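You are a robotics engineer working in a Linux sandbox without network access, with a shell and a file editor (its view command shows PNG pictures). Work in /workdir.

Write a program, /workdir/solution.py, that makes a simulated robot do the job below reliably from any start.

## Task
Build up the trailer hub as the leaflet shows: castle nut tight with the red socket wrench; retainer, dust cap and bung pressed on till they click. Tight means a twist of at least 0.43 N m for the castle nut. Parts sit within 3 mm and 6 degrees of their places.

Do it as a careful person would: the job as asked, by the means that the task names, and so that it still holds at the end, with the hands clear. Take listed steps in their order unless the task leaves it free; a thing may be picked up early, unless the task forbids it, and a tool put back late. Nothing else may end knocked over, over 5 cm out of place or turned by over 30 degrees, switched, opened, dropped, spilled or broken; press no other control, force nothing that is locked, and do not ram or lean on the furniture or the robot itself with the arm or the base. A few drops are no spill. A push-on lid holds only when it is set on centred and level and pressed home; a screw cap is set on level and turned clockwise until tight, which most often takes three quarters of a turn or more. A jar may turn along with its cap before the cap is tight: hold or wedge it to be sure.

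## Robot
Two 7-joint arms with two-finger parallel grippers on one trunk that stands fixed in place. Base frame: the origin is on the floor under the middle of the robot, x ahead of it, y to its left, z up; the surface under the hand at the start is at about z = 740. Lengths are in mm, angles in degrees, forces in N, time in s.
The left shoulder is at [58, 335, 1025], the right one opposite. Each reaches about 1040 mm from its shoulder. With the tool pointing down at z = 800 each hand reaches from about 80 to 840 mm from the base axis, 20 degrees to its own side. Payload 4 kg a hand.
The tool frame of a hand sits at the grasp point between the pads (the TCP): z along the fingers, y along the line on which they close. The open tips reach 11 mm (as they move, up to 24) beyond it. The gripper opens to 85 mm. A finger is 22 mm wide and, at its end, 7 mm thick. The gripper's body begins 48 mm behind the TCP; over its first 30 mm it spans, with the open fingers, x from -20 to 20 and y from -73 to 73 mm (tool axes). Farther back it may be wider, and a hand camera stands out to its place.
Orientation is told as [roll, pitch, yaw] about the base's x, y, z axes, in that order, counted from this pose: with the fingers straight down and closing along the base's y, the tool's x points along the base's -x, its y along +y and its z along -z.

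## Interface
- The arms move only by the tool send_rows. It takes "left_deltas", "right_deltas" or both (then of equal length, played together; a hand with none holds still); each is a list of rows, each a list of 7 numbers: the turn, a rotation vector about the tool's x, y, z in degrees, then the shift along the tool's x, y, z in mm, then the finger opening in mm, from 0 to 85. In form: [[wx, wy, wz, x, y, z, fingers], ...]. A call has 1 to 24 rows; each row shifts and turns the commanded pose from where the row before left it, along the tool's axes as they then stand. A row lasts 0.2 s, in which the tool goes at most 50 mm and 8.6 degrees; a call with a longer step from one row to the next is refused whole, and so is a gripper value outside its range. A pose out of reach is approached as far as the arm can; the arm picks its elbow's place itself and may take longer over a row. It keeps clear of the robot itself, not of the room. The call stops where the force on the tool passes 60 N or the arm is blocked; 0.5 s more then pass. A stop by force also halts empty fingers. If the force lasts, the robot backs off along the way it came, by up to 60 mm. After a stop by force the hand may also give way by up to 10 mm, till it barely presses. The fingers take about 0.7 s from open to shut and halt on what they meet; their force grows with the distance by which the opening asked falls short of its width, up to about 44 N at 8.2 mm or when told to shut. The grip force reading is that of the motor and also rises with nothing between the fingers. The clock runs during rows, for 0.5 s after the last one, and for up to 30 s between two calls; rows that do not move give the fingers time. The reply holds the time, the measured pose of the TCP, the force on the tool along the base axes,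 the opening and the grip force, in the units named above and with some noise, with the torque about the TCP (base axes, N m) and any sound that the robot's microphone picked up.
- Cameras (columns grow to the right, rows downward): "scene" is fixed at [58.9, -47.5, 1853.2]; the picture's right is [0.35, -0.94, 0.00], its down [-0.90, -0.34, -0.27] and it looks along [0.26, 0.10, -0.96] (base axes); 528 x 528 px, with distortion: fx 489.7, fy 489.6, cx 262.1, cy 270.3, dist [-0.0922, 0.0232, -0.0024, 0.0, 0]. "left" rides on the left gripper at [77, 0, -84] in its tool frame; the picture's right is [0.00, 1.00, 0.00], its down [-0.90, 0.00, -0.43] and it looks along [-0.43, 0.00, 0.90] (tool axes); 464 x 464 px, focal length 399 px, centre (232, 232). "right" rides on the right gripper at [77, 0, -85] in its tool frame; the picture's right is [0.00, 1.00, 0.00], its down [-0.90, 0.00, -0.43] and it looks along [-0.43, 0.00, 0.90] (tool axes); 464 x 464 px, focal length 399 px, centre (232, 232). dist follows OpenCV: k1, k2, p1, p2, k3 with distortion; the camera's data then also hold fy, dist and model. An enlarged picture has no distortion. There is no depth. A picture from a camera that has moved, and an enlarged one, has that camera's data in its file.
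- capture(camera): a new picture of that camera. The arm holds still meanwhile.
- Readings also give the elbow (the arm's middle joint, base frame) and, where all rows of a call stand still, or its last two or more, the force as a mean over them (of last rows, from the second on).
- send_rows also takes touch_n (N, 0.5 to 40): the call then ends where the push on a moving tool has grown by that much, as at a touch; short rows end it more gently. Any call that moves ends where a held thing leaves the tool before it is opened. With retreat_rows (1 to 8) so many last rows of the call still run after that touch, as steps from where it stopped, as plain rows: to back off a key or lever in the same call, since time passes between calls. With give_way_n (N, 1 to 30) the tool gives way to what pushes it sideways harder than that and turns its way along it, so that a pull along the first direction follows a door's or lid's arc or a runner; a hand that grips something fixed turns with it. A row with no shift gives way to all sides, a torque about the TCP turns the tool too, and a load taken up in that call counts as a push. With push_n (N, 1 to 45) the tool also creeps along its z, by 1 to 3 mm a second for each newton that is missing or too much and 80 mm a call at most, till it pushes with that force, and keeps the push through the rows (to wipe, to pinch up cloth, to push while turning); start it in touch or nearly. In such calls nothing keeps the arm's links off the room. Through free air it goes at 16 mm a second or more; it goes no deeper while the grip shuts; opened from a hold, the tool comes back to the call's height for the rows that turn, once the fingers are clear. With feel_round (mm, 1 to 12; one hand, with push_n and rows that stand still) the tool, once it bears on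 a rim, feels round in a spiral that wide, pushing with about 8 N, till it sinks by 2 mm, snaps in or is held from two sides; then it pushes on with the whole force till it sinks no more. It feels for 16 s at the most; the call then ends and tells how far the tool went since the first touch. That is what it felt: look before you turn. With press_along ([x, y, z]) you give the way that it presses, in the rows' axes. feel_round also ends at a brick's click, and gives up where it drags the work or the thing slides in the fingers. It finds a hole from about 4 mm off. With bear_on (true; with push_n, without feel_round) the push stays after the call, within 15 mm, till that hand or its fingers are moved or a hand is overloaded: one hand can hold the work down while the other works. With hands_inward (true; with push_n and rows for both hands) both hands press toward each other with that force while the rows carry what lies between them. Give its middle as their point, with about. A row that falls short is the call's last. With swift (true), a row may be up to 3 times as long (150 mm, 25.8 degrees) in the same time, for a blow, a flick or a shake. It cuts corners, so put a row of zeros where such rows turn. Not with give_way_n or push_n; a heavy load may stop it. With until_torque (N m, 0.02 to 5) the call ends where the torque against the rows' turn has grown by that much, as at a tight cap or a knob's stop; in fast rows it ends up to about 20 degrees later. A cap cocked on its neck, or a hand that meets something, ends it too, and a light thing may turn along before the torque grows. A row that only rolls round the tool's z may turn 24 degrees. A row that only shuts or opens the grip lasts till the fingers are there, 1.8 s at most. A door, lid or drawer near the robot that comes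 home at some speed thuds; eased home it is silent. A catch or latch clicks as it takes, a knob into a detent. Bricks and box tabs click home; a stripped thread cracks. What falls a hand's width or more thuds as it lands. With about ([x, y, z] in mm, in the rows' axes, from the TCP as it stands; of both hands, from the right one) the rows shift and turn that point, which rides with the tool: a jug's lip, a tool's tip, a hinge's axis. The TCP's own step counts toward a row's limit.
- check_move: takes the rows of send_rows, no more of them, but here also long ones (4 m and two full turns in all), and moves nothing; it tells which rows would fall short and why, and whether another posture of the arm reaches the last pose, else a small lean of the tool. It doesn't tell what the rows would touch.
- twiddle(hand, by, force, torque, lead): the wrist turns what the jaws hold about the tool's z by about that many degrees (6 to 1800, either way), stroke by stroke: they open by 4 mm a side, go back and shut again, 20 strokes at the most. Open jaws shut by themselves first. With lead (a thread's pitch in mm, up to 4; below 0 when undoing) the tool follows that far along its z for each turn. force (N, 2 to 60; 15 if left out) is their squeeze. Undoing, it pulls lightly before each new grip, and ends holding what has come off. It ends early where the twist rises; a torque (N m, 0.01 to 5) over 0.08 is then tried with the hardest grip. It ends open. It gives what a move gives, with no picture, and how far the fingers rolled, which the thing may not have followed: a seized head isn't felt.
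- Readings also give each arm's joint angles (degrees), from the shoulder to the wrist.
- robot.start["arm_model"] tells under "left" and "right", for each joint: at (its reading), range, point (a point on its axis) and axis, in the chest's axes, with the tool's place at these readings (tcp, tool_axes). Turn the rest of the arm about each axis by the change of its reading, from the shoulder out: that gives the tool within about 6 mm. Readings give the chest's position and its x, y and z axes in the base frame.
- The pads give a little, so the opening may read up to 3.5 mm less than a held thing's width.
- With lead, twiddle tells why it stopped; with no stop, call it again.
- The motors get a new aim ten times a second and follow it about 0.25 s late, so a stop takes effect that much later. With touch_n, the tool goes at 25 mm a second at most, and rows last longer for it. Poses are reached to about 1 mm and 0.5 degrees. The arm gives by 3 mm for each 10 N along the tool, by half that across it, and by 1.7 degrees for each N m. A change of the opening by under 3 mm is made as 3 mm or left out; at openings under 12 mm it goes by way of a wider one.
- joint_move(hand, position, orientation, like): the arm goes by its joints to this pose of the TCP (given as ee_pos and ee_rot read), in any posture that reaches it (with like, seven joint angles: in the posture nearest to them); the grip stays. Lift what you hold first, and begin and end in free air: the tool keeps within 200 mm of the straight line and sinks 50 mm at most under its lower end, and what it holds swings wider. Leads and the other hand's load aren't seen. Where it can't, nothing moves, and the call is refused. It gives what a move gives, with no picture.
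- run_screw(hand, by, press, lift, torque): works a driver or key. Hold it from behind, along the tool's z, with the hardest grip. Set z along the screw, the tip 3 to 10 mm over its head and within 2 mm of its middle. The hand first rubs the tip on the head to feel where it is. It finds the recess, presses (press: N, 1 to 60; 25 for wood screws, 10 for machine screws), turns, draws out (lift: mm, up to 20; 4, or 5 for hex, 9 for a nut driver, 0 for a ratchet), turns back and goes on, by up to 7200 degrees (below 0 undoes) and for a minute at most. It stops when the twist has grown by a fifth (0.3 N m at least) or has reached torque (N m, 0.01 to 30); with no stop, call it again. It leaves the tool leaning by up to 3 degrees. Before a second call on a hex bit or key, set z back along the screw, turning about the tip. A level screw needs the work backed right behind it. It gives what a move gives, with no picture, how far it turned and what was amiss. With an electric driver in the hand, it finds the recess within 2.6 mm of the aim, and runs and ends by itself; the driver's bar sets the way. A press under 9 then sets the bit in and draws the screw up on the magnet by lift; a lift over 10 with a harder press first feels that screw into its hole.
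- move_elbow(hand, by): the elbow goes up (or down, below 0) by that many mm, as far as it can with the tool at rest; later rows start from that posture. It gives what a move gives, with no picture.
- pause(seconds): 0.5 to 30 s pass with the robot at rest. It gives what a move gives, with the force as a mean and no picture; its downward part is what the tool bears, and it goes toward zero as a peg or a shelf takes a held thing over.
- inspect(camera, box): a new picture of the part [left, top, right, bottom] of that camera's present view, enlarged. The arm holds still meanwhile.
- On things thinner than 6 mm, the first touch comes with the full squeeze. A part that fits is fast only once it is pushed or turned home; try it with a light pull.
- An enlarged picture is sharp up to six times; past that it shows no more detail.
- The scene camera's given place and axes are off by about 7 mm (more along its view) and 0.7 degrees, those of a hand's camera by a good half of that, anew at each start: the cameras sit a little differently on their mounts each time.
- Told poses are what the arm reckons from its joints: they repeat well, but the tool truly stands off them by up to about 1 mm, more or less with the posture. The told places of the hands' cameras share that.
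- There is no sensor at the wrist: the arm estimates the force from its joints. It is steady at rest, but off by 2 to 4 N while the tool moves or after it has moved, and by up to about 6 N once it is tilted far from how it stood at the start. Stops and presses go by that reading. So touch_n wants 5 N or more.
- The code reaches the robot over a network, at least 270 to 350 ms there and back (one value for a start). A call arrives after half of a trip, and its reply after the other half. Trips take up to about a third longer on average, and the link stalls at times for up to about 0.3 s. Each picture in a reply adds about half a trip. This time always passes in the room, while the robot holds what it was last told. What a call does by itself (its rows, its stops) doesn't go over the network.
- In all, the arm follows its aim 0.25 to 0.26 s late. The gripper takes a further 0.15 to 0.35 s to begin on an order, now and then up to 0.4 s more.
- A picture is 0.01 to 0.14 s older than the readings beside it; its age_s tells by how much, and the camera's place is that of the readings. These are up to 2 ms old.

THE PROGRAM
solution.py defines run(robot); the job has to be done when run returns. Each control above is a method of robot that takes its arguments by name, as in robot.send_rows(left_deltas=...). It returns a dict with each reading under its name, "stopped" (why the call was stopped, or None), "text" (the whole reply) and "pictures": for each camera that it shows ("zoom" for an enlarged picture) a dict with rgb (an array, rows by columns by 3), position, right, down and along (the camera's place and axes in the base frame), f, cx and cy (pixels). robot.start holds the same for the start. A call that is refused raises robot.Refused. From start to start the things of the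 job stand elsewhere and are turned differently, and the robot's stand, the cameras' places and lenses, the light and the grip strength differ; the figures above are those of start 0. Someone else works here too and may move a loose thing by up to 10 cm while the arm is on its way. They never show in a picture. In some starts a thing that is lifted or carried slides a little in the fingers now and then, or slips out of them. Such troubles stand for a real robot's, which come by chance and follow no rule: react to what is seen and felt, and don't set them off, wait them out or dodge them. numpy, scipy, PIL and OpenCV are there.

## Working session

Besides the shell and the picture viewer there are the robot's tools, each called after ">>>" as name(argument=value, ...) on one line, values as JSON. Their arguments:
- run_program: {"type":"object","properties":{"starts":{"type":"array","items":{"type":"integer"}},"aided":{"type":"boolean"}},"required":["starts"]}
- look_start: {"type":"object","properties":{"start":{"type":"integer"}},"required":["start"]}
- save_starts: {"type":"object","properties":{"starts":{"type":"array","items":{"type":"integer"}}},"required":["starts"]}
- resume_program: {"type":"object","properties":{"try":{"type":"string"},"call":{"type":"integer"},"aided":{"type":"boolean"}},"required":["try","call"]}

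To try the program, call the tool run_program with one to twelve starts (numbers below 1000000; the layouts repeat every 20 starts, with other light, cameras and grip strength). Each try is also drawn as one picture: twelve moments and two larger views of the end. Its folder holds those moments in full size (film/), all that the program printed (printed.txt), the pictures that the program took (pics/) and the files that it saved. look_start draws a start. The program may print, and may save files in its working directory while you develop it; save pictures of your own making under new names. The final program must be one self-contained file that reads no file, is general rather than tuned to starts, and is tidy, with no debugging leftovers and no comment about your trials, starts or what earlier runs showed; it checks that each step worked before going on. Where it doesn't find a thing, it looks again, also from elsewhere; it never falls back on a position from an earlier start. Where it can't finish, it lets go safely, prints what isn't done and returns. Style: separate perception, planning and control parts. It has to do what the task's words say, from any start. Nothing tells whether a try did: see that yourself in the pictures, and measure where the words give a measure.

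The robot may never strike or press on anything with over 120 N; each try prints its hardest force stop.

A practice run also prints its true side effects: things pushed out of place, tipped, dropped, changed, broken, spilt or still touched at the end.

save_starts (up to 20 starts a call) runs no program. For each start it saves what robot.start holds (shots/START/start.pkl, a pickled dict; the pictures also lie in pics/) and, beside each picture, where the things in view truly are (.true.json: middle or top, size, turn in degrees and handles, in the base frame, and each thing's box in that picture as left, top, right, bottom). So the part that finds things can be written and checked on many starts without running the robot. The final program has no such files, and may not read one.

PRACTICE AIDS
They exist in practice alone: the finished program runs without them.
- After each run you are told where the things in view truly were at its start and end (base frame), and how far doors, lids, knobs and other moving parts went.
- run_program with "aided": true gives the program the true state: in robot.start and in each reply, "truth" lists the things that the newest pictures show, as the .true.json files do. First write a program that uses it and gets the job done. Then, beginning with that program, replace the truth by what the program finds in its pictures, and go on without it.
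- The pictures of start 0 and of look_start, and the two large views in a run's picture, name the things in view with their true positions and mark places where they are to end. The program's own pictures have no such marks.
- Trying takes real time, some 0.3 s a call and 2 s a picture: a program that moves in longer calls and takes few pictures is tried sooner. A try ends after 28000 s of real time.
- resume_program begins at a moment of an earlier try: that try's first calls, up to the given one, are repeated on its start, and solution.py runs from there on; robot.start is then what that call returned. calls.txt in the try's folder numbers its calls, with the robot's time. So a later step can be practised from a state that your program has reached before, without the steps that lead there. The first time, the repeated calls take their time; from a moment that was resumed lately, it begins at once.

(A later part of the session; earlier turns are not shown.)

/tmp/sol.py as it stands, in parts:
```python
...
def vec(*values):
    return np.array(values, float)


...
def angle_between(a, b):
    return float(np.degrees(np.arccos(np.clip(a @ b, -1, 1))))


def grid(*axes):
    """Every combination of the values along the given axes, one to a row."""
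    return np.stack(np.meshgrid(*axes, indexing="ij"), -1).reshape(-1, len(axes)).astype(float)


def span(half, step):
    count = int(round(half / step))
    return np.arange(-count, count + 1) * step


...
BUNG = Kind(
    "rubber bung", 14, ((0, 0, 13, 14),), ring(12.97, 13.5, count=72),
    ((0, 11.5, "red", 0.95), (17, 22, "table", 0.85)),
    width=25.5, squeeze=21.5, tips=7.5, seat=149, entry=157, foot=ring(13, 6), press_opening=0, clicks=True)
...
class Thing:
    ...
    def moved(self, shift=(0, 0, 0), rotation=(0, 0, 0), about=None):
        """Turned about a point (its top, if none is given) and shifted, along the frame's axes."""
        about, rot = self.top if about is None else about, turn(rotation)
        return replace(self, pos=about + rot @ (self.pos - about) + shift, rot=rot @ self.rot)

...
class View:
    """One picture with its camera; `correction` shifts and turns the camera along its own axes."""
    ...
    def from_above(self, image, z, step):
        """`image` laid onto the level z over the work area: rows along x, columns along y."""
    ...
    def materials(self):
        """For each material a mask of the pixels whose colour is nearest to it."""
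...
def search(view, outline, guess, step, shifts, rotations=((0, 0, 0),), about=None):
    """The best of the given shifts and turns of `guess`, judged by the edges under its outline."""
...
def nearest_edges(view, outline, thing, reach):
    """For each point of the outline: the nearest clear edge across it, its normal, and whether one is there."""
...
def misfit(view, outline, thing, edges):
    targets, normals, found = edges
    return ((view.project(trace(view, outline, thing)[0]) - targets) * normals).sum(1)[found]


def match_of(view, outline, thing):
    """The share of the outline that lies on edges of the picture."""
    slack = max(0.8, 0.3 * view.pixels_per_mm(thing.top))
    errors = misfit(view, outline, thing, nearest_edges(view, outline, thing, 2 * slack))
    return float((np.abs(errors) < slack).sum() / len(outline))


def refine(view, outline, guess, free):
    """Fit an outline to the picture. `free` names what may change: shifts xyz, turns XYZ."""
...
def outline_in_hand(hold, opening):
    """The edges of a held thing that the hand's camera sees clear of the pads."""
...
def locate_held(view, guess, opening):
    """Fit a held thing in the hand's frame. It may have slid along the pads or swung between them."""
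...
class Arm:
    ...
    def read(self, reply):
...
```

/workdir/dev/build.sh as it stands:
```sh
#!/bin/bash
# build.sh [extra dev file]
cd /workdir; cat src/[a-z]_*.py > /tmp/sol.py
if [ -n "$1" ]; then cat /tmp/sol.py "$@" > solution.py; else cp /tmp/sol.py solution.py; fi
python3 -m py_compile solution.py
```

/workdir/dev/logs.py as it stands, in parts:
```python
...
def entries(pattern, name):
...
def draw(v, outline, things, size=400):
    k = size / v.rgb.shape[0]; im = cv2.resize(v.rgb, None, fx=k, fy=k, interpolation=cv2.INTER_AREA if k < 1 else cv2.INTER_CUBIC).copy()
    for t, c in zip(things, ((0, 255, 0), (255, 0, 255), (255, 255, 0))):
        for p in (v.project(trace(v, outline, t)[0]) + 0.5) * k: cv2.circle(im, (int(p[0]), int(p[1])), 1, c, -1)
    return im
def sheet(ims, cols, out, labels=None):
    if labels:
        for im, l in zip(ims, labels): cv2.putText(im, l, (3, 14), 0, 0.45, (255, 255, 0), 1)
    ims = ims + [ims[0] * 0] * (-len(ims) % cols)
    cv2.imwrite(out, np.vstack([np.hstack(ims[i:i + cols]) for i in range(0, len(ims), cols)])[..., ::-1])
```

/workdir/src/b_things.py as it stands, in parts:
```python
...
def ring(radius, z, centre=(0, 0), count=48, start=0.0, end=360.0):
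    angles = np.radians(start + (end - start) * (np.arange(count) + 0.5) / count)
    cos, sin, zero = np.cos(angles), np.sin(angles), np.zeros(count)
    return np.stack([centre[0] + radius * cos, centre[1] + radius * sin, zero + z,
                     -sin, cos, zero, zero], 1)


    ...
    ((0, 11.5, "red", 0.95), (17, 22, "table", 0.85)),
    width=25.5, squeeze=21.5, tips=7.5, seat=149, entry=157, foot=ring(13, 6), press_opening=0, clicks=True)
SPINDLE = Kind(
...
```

```bash
cd /workdir; grep -v "the torque grew" runs/033_start8/dbg.txt | grep -v turned | cut -c1-150 | sed -n '/eased/,$p' | tail -52; grep turned runs/033_start0/dbg.txt | awk '{printf "%s:%s ", $3, $4}' | cut -c1-1500; for s in 0 1 3 7; do echo; grep -A3 "== rubber\|== dust\|== nut ret" runs/033_start$s/dbg.txt >/dev/null; sed -n '/== nut ret/,$p' runs/033_start$s/dbg.txt | grep "lowered\|heard\|left \|felt" | grep -v grasp | cut -c1-60 | tr '\n' '|'; done
```

```text
1267   eased -99.9 -0.12 [-1.8 -0.6 -1.8]
1269    held [-0.4  0.8 -1.1] 0.89 swung [-0.1  1.2 -0.6] 0.94 ang 0.9
1269   hold 0.89 [-0.4  0.8 -1.1] e(0.1 0.5 0.6 y0 t0)
1274    held [0.1 0.8 0.1] 0.95 swung [0.4 0.9 0.8] 0.98 ang 1.1
1274   hold 0.95 [0.1 0.8 0.1] e(1.0 -0.1 0.8 y0 t1)
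1282    held [ 0.   0.4 -0. ] 0.78 swung [0.7 0.5 0.7] 0.9 ang 1.4
1282   hold 0.9 [0.7 0.5 0.7] e(0.6 -0.1 -0.6 y-0 t1)
1292 == nut retainer
1292   grasp right [ 436.9 -292.6  740. ] roll 240 lean 0.0 gap 27
1296   grasp right [ 437.1 -292.8  740. ] roll 240 lean 0.0 gap 27
1306   close 1.0 e(0.8 -1.8 0.0 t0) moved [-0.3 -0.   0. ]
1312   gripped [-0.4  0.3 -0.2] 33.8 [-0.4 -0.1  2.4]
1321    held [-2.   1.2  0.5] 0.87 swung [-2.   1.2  0.6] 0.88 ang 0.1
1321   hold 0.87 [-2.   1.2  0.5] e(0.8 -1.3 -0.9 t0)
1330   lowered 130.4 [ -0.3  -0.2 -18.6] [-1.6 -0.1  0.4] e(1.8 0.1 -27.6 t0)
1334    on spindle nut retainer [-0.2  0.5  0.7] 0.8 along 0.1 tilt 0.4
1334   seen 0.8 over seat 0.5 e(0.8 -1.1 -0.5 t0)
1343     ['heard: snap']
1343    pressed [531.  -52.2 900.9] [-3.6 -1.3 30.6] 14.1 True
1345   left -0.3
1348    on spindle nut retainer [-0.2  0.1 -0.8] 0.83 along -0.2 tilt 0.3
1348   seen 0.83 over seat -0.5 e(1.0 -1.4 -0.5 t0)
1348 == dust cap
1348   grasp right [ 674.1 -108.3  740. ] roll 180 lean 0.0 gap 31
1352   grasp right [ 673.9 -109.3  740. ] roll 180 lean 0.0 gap 31
1361   close 1.0 e(0.6 -1.9 0.0 t0) moved [-0.3  0.4  0. ]
1376   gripped [ 0.3 -0.4 -0. ] 44.1 [-0.2 -0.2  1.7]
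1383    held [ 0.3  1.1 -0.3] 0.91 swung [ 0.4  1.1 -0.3] 0.92 ang 0.3
1383   hold 0.91 [ 0.3  1.1 -0.3] e(0.5 -1.5 0.4 t1)
1387   lowered 117.3 [  0.3   0.2 -31.8] [-1.3 -0.8  2.3] e(0.6 0.4 -41.7 t1)
1392    on spindle dust cap [ 0.2 -0.3  1.1] 0.97 along -0.1 tilt 0.2
1392   seen 0.97 over seat 1.1 e(0.3 -1.9 0.1 t0)
1405     ['heard: snap']
1405    pressed [530.7 -51.4 918.3] [-1.4 -1.3 14.7] 19.8 True
1407   left 0.2
1410    on spindle dust cap [-0.1 -0.2  0.1] 0.95 along -0.4 tilt 0.2
1410   seen 0.95 over seat 0.5 e(1.2 -1.6 0.5 t0)
1410 == rubber bung
1410   grasp right [ 550.7 -443.1  740. ] roll 180 lean 0.0 gap 31
1414   grasp right [ 551.2 -443.6  740. ] roll 180 lean 0.0 gap 30
1424   close 1.0 e(0.8 -1.3 0.0 t0) moved [-0.4  0.3  0. ]
1435   gripped [-0.3 -0.   0.7] 25.1 [ 0.1 -0.4 -0.1]
1443    held [-1.   0.6  0.5] 0.83 swung [-6.6  0.5  1.8] 0.94 ang 28.7
1443   hold 0.94 [-6.6  0.5  1.8] e(-0.7 -2.0 -2.8 t1)
1448   lowered 150.0 [  1.1   1.4 -10.1] [0.5 1.6 2.3] e(2.4 2.0 -20.0 t1)
1453    on spindle rubber bung [3.9 2.5 4.4] 0.75 along 9.3 tilt 4.0
1453   seen 0.75 over seat 1.8 e(1.7 0.1 -2.2 t18)
1466     ['heard: snap']
1466    pressed [531.7 -52.  927.2] [-3.4 -2.  30.8] 0.0 True
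1467   left 0.2
1470    on spindle rubber bung [-0.1 -0.2 -0.8] 0.96 along -0.3 tilt 0.3
1470   seen 0.96 over seat -0.5 e(1.2 -1.6 -0.5 t1)
-4.4:0.02 -32.5:-0.13 -60.6:-0.14 -88.4:-0.11 -116.7:-0.16 -144.8:-0.07 -172.7:0.01 -200.7:-0.12 -228.7:0.12 -235.1:0.04 -238.1:0.01 -241.7:-0.11 -242.8:-0.17 -243.9:-0.25 -245.6:-0.21 -246.5:-0.16 -247.1:-0.12 -248.5:-0.18 -249.3:-0.14 -249.8:-0.24 -251.1:-0.15 -251.9:-0.24 -252.9:-0.26 -253.3:-0.26 -254.1:-0.17 -255.0:-0.23 -255.8:0.08 -256.1:-0.21 -257.0:-0.23 -257.9:-0.3 -258.5:-0.28 -259.2:-0.25 -259.9:0.01 -260.0:-0.28 -260.8:-0.03 -260.9:-0.31 -261.6:-0.35 -261.9:-0.12 -261.9:-0.31 -262.7:-0.04 -262.8:-0.31 -263.5:-0.14 -263.7:-0.09 -264.2:-0.25 -264.4:-0.05 -264.3:-0.23 -265.0:-0.23 -265.2:-0.03 -265.6:-0.01 -266.0:-0.25 -266.3:-0.26 -266.5:0.0 -266.9:0.02 -267.3:-0.02 -267.6:-0.11 -267.9:-0.02 -268.3:-0.02 -268.7:-0.03 -269.0:-0.04 -269.3:-0.04 -269.5:-0.06 -269.6:-0.05 -270.0:-0.02 -270.3:0.0 -270.7:-0.07 -271.0:0.14 -271.4:0.15 -271.7:-0.02 -271.9:-0.04 -272.2:0.13 -272.6:-0.05 -272.9:0.14 -273.2:0.15 -273.5:0.15 -273.9:0.18 -274.1:0.16 -274.5:0.16 -274.8:0.16 -275.1:0.15 -275.4:0.16 -275.7:0.17 -276.0:0.17 -276.3:0.17 -276.5:0.17 -276.8:0.17 -277.1:0.18 -277.4:0.16 -277.6:0.17 -277.9:0.16 -278.2:0.17 -278.4:0.16 -278.7:0.17 -279.0:0.18 -279.2:0.18 -279.4:0.18 -279.7:0.18 -279.9:0.18 -280.1:0.17 20.1:0.03 19.9:0.54 19.2:1.14 

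1172   lowered 130.4 [  0.1  -0.5 -18.6] [-0.1  0.7 -0.6] e(|1186     ['heard: snap']|1189   left -0.5|1245   lowered 118.4 [  0.6  -1.  -30.6] [ 0.6 -0.5  1.7] e(|1258     ['heard: snap']|1260   left 0.0|1299   lowered 153.2 [ 1.  -0.4 -6.8] [-0.7  1.6  0.2] e(1.8|1320     ['heard: snap']|1321   left -0.0|
1250   lowered 125.8 [  0.3  -0.1 -23.2] [-1.5 -0.9  2.2] e(|1262     ['heard: snap']|1264   left -0.2|1306   lowered 118.0 [  0.2  -0.6 -31. ] [-0.2 -0.1  8. ] e(|1318     ['heard: snap']|1321   left 0.3|1368   lowered 149.3 [  1.1  -0.1 -10.8] [ 0.1 -0.4  5.5] e(|1388     ['heard: snap']|1390   left 0.3|
1090   lowered 125.8 [ -0.2   0.5 -23.2] [-0.1  1.4  0.5] e(|1108     ['heard: snap']|1111   left -1.7|1156   lowered 117.6 [  0.2   0.2 -31.4] [-0.6  0.4 -0.8] e(|1174     ['heard: snap']|1176    stop [529.5   0.5 923.4] [-1.1  1.1 -1.1] stopped in|1177   left -1.0|1221   lowered 150.8 [ 0.8  0.2 -9.2] [-0.4  0.9  1. ] e(2.3|1234     ['heard: snap']|1237   left -0.3|
 954   lowered 125.4 [ -0.1  -0.3 -23.6] [ 0.  -0.8  3. ] e(| 966     ['heard: snap']| 969   left -0.5|1008   lowered 118.3 [  0.4  -0.1 -30.7] [-0.5  1.1  2.1] e(|1023     ['heard: snap']|1025   left 0.1|1076   lowered 149.8 [  1.   -1.8 -10.3] [-0.7 -1.2  8.1] e(|1090     ['heard: snap']|1092   left 0.1|
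```

```bash
cd /workdir; python3 - <<'E'
import re
p='src/b_things.py'; s=open(p).read()
s=s.replace('''    width=25.5, squeeze=21.5, tips=7.5, seat=149, entry=157, foot=ring(13, 6), press_opening=0, clicks=True)''',
'''    width=25.5, squeeze=21.5, tips=7.5, seat=149, entry=157, press_opening=0, clicks=True,
    held_outline=np.vstack([ring(12.97, 13.4, (0, 0), 24, -55, 55), ring(12.2, 14, (0, 0), 24, 125, 235),
                            ring(13, 6.4, (0, 0), 24, 130, 230)]))''')
open(p,'w').write(s)
E
dev/build.sh; cat > dev/t_held.py <<'E'
from logs import *
import sys
ims=[];labels=[]
for run,v,a,tr,t in entries('03[3-9]*','locate_held'):
    g,op=a
    if not g.kind.name.startswith(sys.argv[1]): continue
    f=locate_held(v,g,op); o=outline_in_hand(g,op)
    print(run,round(t),f.pos-g.pos,round(f.match,2),round(angle_between(f.axis,g.axis),1))
    ims.append(draw(v,o,[f],330)); labels.append(run)
sheet(ims[:6],3,'/tmp/h.png',labels)
E
cd dev; python3 t_held.py rubber
```

```text
033_start0 1294 [-5.2  1.4 -0.9] 0.89 36.0
033_start1 1359 [ 4.5 -0.4 -3.6] 0.83 5.1
033_start3 1212 [ 2.7 -0.4 -3.4] 0.92 4.5
033_start7 1069 [-1.6 -0.1  2.1] 0.85 5.4
033_start8 1443 [ 0.6  0.4 -1.3] 0.79 3.7
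```

View /tmp/h.png

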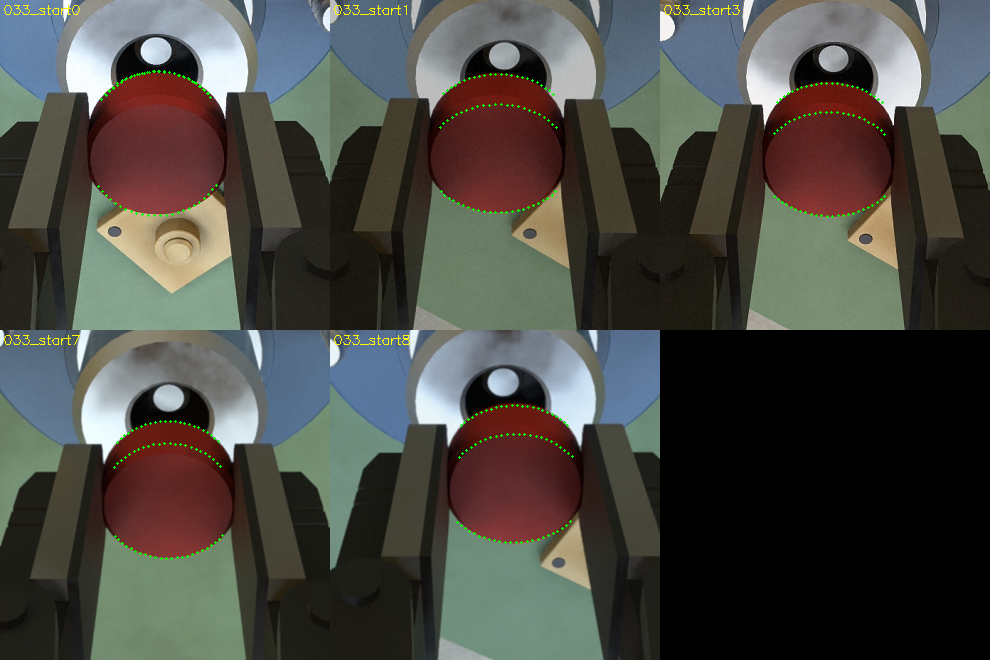

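```bash
cd /workdir/dev; cat > t_bung.py <<'E'
from logs import *
E=[(run,v,a) for run,v,a,tr,t in entries('03[3-9]*','locate_held') if a[0].kind is BUNG]
def outl(p,sq):
    o=np.vstack([ring(p[0], p[1], (0, 0), 24, -55, 55), ring(p[2], p[3], (0, 0), 24, 125, 235), ring(p[4], p[5], (0, 0), 24, 130, 230)])
    return o*(1,sq,1,1,sq,1,1)
p=np.array([12.97,13.6,12.5,14,13,6.2])
ims=[]
for run,v,(g,op) in E:
    print(run,op,g.pos,v.rgb.shape,v.pos)
    o=outl(p,1)
    f=search(v,o,g,0.5,grid(span(3,.5),span(2,.5),[0])); f=refine(v,o,f,'xy')
    print(f.pos-g.pos,f.match)
    ims.append(draw(v,o,[f],500))
sheet(ims[:4],2,'/tmp/h.png')
E
python3 t_bung.py
```

```text
033_start0 25.7 [-0.   0.  31.3] (464, 464, 3) [ 74.    4.2 -82.1]
[0.4 1.4 0. ] 0.6527777777777778
033_start1 25.5 [-0.4  0.  31.3] (464, 464, 3) [ 76.8   0.2 -85.3]
[ 1.3 -0.7  0. ] 0.6527777777777778
033_start3 25.6 [ 0.2  0.  31.9] (464, 464, 3) [ 79.3   1.  -89. ]
[-0.3 -0.6  0. ] 0.6527777777777778
033_start7 25.5 [-0.1  0.  31.1] (464, 464, 3) [ 79.8   1.3 -85.7]
[ 0.8 -0.1  0. ] 0.6666666666666666
033_start8 25.5 [ 0.   0.  31.9] (464, 464, 3) [ 74.4  -4.3 -84.6]
[-0.5  0.5  0. ] 0.6527777777777778
```

View /tmp/h.png

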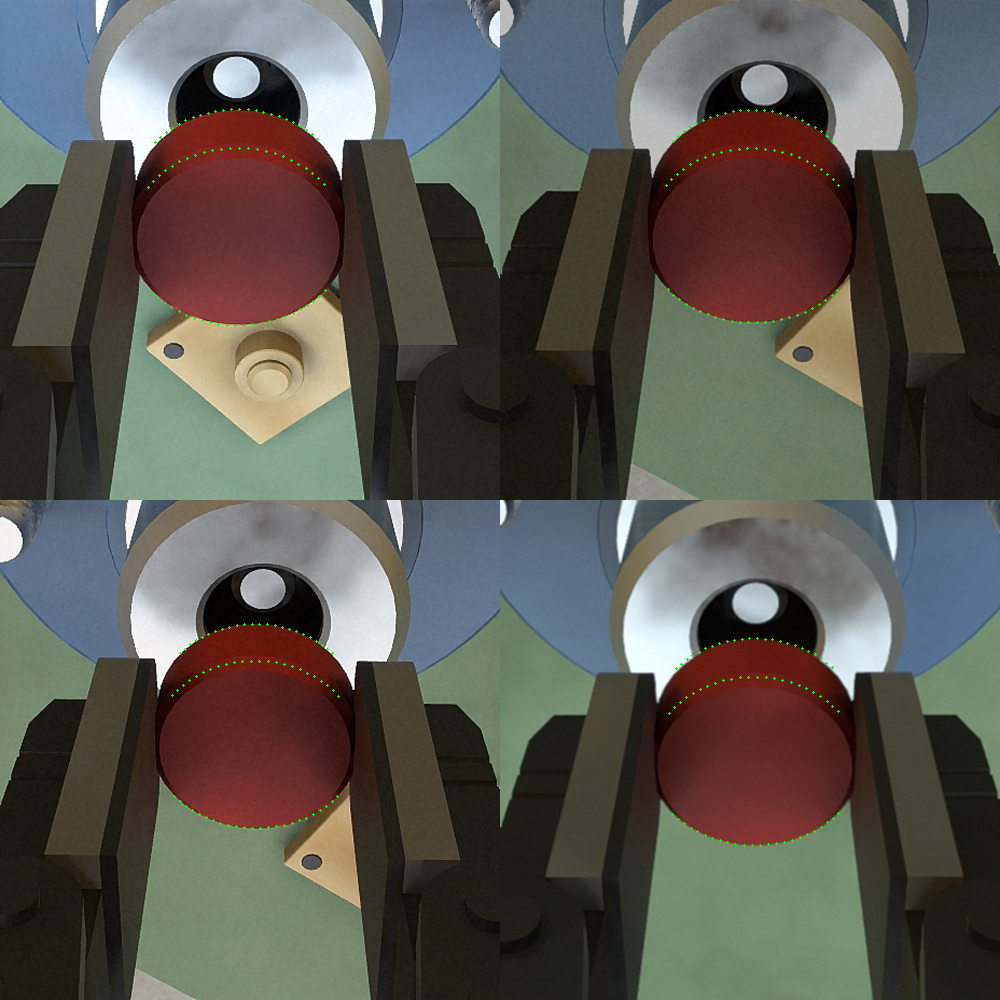

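```bash
cd /workdir/dev; cat > t_bung.py <<'E'
from logs import *
E=[(run,v,a) for run,v,a,tr,t in entries('03[3-9]*','locate_held') if a[0].kind is BUNG]
def outl(p):
    return np.vstack([ring(p[0], p[1], (0, 0), 24, -65, 65), ring(p[0], p[1], (0, 0), 24, 115, 245), ring(p[2], p[3], (0, 0), 24, 130, 230)])
x=np.r_[12.1,14.5,13,6.2,np.zeros(15)]
for i,(run,v,(g,op)) in enumerate(E):
    f=search(v,outl(x),g,0.5,grid(span(3,.5),span(2,.5),[0])); x[4+3*i:7+3*i]=f.pos-g.pos
for it in range(4):
    ed=[nearest_edges(v,outl(x),g.moved(x[4+3*i:7+3*i]),5 if it<2 else 3) for i,(run,v,(g,op)) in enumerate(E)]
    def f(x): return np.concatenate([misfit(v,outl(x),g.moved(x[4+3*i:7+3*i]),ed[i]) for i,(run,v,(g,op)) in enumerate(E)]+[[3*(x[1]-14)], 0.5*x[4:]])
    x=least_squares(f,x,loss='soft_l1').x
np.set_printoptions(precision=2); print(x[:4]); print(x[4:].reshape(-1,3))
for i,(run,v,(g,op)) in enumerate(E): print(match_of(v,outl(x),g.moved(x[4+3*i:7+3*i])))
E
python3 t_bung.py
```

```text
[11.92 14.03 12.53  4.14]
[[-0.48  1.37  0.18]
 [ 0.69 -0.73 -0.22]
 [-0.63 -0.73 -0.5 ]
 [-0.   -0.14 -0.  ]
 [-0.97  0.47 -0.44]]
0.9861111111111112
0.9722222222222222
0.9722222222222222
0.9722222222222222
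0.9861111111111112
```

```bash
cd /workdir/dev; python3 - <<'E'
from logs import *
e=list(entries('033_start6','locate_held'))[-1]
for k,v in list(e[3].items())[:4]: print(k,v)
E
tail -22 ../runs/033_start6/dbg.txt | head -3 | cut -c1-200; grep -B6 -A2 SLIPPED ../runs/033_start[56]/dbg.txt | cut -c1-220; ls ../runs/033_start6/pics | wc -l;  ls ../runs/033_start6/pics | head -40 | tr '\n' ' '
```

```text
grease seal {'name': 'grease seal', 'centre': [530.0, 50.0, 794.0], 'size': [49.0, 49.0, 8.0], 'yaw': -145.0, 'tilt': 0, 'foot_top_z': [790.0, 798.0]}
large bearing {'name': 'large bearing', 'centre': [530.0, 50.0, 806.0], 'size': [43.0, 43.0, 15.0], 'yaw': 168.0, 'tilt': 0, 'foot_top_z': [798.0, 813.0]}
hub casting {'name': 'hub casting', 'centre': [531.0, 48.0, 934.0], 'size': [130.0, 130.0, 70.0], 'yaw': 180.0, 'tilt': 0, 'foot_top_z': [898.0, 969.0]}
small bearing {'name': 'small bearing', 'centre': [414.0, 161.0, 747.0], 'size': [39.0, 39.0, 15.0], 'yaw': 64.0, 'tilt': 0, 'foot_top_z': [740.0, 755.0]}
    ~~~~~~~~~~~~~~~~^^
  File "solution.py", line 1365, in build
    self.persist(partial(self.fit, kind))
../runs/033_start5/dbg.txt- 249   grasp left [289.9 391.7 740. ] roll 160 lean -5.0 gap 30
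../runs/033_start5/dbg.txt- 262   grasp left [287.9 391.9 740. ] roll 160 lean -5.0 gap 31
../runs/033_start5/dbg.txt- 273   close 1.0 e(1.3 0.8 0.5 t0) moved [ 1.4 -0.1  0. ]
../runs/033_start5/dbg.txt- 288   gripped [-0.4  0.   0.1] 41.9 [ 0.7 -1.3 -2.1]
../runs/033_start5/dbg.txt- 293     ['heard: thud']
../runs/033_start5/dbg.txt- 293    stop [374.4 320.  959.4] [ 0.7 -1.8 -1.1] stopped in row 4 (left hand): the held thing left the tool; the commanded pose is now the 
../runs/033_start5/dbg.txt: 293   SLIPPED [374.4 320.  959.4] 13.3
../runs/033_start5/dbg.txt- 295   now [([340.0, 356.0, 759.0], -149.0, 108)]
../runs/033_start5/dbg.txt- 321 survey [('spindl', 0.98, 'e(0.5 -0.1 0.0 t0)'), ('dust c', 0.96, 'e(-0.5 0.4 0.0 t0)'), ('castle', 0.89, 'e(-0.2 0.2 0.0 y0 t0)'), ('rubber', 0.94, 'e(1.1 1.7 0.0 t0)'), ('nut re', 0.85, '
--
../runs/033_start6/dbg.txt- 354 == small bearing
../runs/033_start6/dbg.txt- 354   grasp left [419.7 156.5 740. ] roll 200 lean 0.0 gap 25
../runs/033_start6/dbg.txt- 359   grasp left [414.2 159.3 740. ] roll 200 lean 0.0 gap 27
../runs/033_start6/dbg.txt- 369   close 1.0 e(0.3 0.1 0.5 t0) moved [0.1 1.8 0. ]
../runs/033_start6/dbg.txt- 379   gripped [-0.1  0.1  0.4] 38.8 [ 2.1 -1.6  1.5]
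../runs/033_start6/dbg.txt- 382    stop [414.8 161.2 900.3] [ 1.7 -2.7 -0.4] stopped in row 4 (left hand): the held thing left the tool; the commanded pose is now the 
../runs/033_start6/dbg.txt: 382   SLIPPED [414.8 161.2 900.3] 8.0
../runs/033_start6/dbg.txt- 385   now [([414.0, 161.0, 747.0], 64.0, 0)]
../runs/033_start6/dbg.txt- 410 survey [('spindl', 0.98, 'e(0.3 -0.3 0.0 t0)'), ('red so', 0.91, 'e(0.6 -0.8 0.0 y0 t0)'), ('rubber', 0.92, 'e(0.7 -0.6 0.0 t0)'), ('dust c', 0.96, 'e(-0.1 -1.0 0.0 t0)'), ('nut re', 0.8, 
138
000_left.json 000_left.png 000_right.json 000_right.png 000_scene.json 000_scene.png 008_left.json 008_left.png 011_left.json 011_left.png 013_left.json 013_left.png 015_left.json 015_left.png 020_right.json 020_right.png 022_right.json 022_right.png 025_right.json 025_right.png 027_right.json 027_right.png 030_right.json 030_right.png 031_zoom.json 031_zoom.png 035_right.json 035_right.png 036_zoom.json 036_zoom.png 039_right.json 039_right.png 040_zoom.json 040_zoom.png 046_left.json 046_left.png 047_zoom.json 047_zoom.png 051_left.json 051_left.png 
```

```bash
cd /workdir/dev; cat > t_table.py <<'E'
from logs import *
import json, sol
from PIL import Image
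def load(p):
    d=json.load(open(p[:-4]+'.json')); d['rgb']=np.array(Image.open(p).convert('RGB')); return View(d)
sol.WORK_AREA=(vec(0,-900),vec(1100,900))
out=[]
for r in ('033_start5','033_start2','033_start7'):
    fs=[f for f in sorted(glob.glob('/workdir/runs/%s/pics/*.png'%r)) if not f.split('/')[-1].startswith('000')][:8]
    vs=[load(f) for f in fs]
    sc=load('/workdir/runs/%s/pics/000_scene.png'%r)
    a=sc.from_above(sc.rgb,740,3.6)
    m=np.max([v.from_above(v.materials['table'],740,3.6) for v in vs],0)
    out.append(np.hstack([a,np.dstack([m*255]*3).astype(np.uint8)]))
cv2.imwrite('/tmp/h.png',np.vstack(out)[...,::-1])
E
python3 t_table.py
```

```text
(no output)
```

View /tmp/h.png

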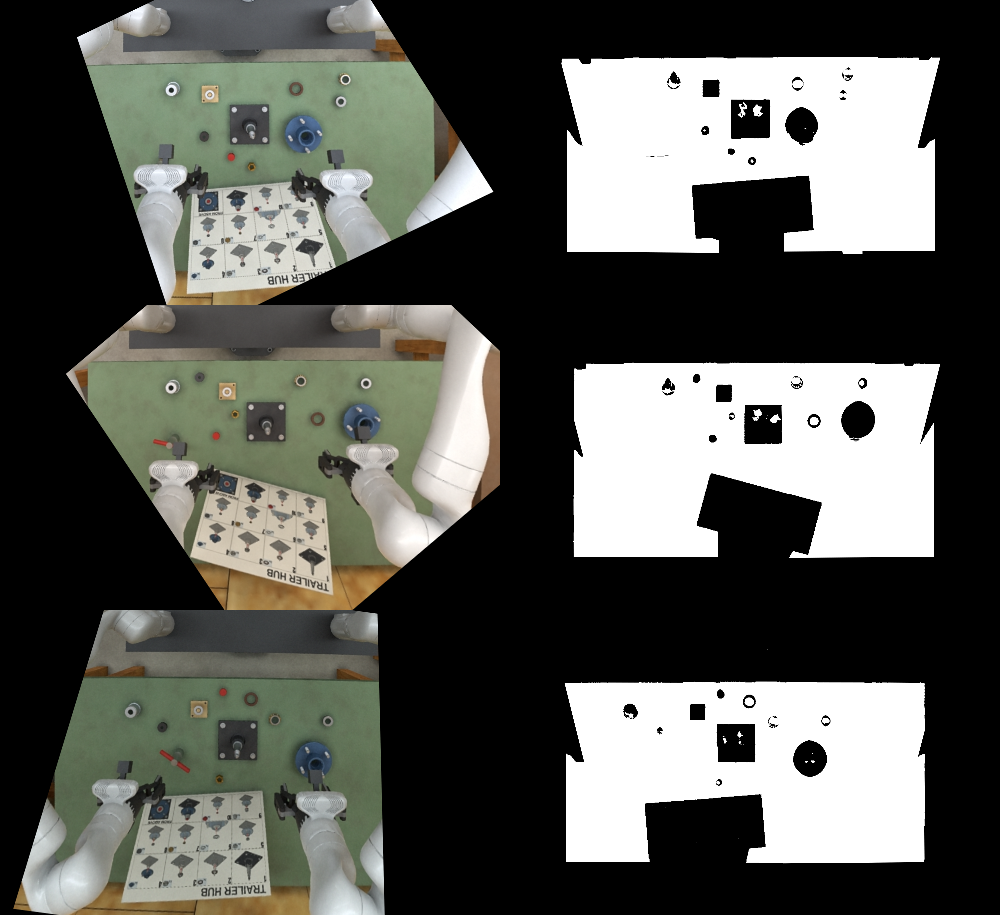

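```bash
cd /workdir/dev; python3 - <<'E'
from logs import *
last={}
for run,v,a,tr,t in entries('0[23][38]*','locate_on_spindle'):
    h=tr.get('hub casting'); sp=[k for k in tr if 'spindle' in k and 'washer' not in k]
    if h and h['centre'][2]>800 and h['centre'][2]<830: last.setdefault(run,[]).append((a[0].name[:4],h['yaw']))
for r,l in last.items(): print(r,[ '%s %d'%x for x in l])
E
grep -h "^ *[0-9]* axis" ../runs/033_start[01378]/dbg.txt | cut -c1-70
```

```text
028_start4 ['hub  0', 'smal 0', 'smal 0', 'smal 0', 'smal 0', 'spin 0', 'spin 0', 'cast 0', 'cast 0', 'cast 0', 'cast -1', 'cast -1', 'nut  -1', 'nut  -1', 'dust -1', 'dust -1', 'rubb -1', 'rubb -1']
033_start0 ['hub  -180', 'hub  -180', 'smal -180', 'smal -180', 'spin -180', 'spin -180', 'cast -180', 'cast -180', 'cast -180', 'cast -180', 'nut  176', 'nut  176', 'dust 176', 'dust 176', 'rubb 176', 'rubb 176']
033_start1 ['hub  0', 'hub  0', 'smal 1', 'smal 0', 'spin 1', 'spin 1', 'cast 1', 'cast 1', 'cast 1', 'cast 1', 'nut  -4', 'nut  -4', 'dust -4', 'dust -4', 'rubb -4', 'rubb -4']
033_start3 ['hub  0', 'hub  0', 'smal 0', 'smal 0', 'spin 1', 'spin 1', 'cast 1', 'cast 1', 'cast 1', 'cast 1', 'nut  -1', 'nut  -1', 'dust -1', 'dust -1', 'rubb -1', 'rubb -1']
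033_start6 ['hub  180', 'hub  -180']
033_start7 ['hub  90', 'hub  91', 'smal 91', 'smal 91', 'spin 91', 'spin 91', 'cast 91', 'cast 91', 'cast 91', 'cast 91', 'nut  91', 'nut  91', 'dust 91', 'dust 91', 'rubb 91', 'rubb 91']
033_start8 ['hub  0', 'hub  0', 'smal 0', 'smal 0', 'spin 0', 'spin 0', 'cast 0', 'cast 0', 'cast 0', 'cast 0', 'nut  -5', 'nut  -5', 'dust -5', 'dust -5', 'rubb -5', 'rubb -5']
  64 axis right [480.8 150.  740. ] -1.19
  92 axis left [480.3 150.  740. ] -0.2
  62 axis right [579.1  51.4 740. ] -0.28
  91 axis left [580.   50.2 740. ] 0.52
  64 axis right [529.5   0.1 740. ] -0.7
  91 axis left [530.9   0.  740. ] -0.08
  64 axis right [479.4 -48.7 740. ] -0.19
  92 axis left [480.3 -50.2 740. ] -0.71
  65 axis right [531.1 -51.5 740. ] 0.05
  93 axis left [530.  -50.9 740. ] 0.24
```

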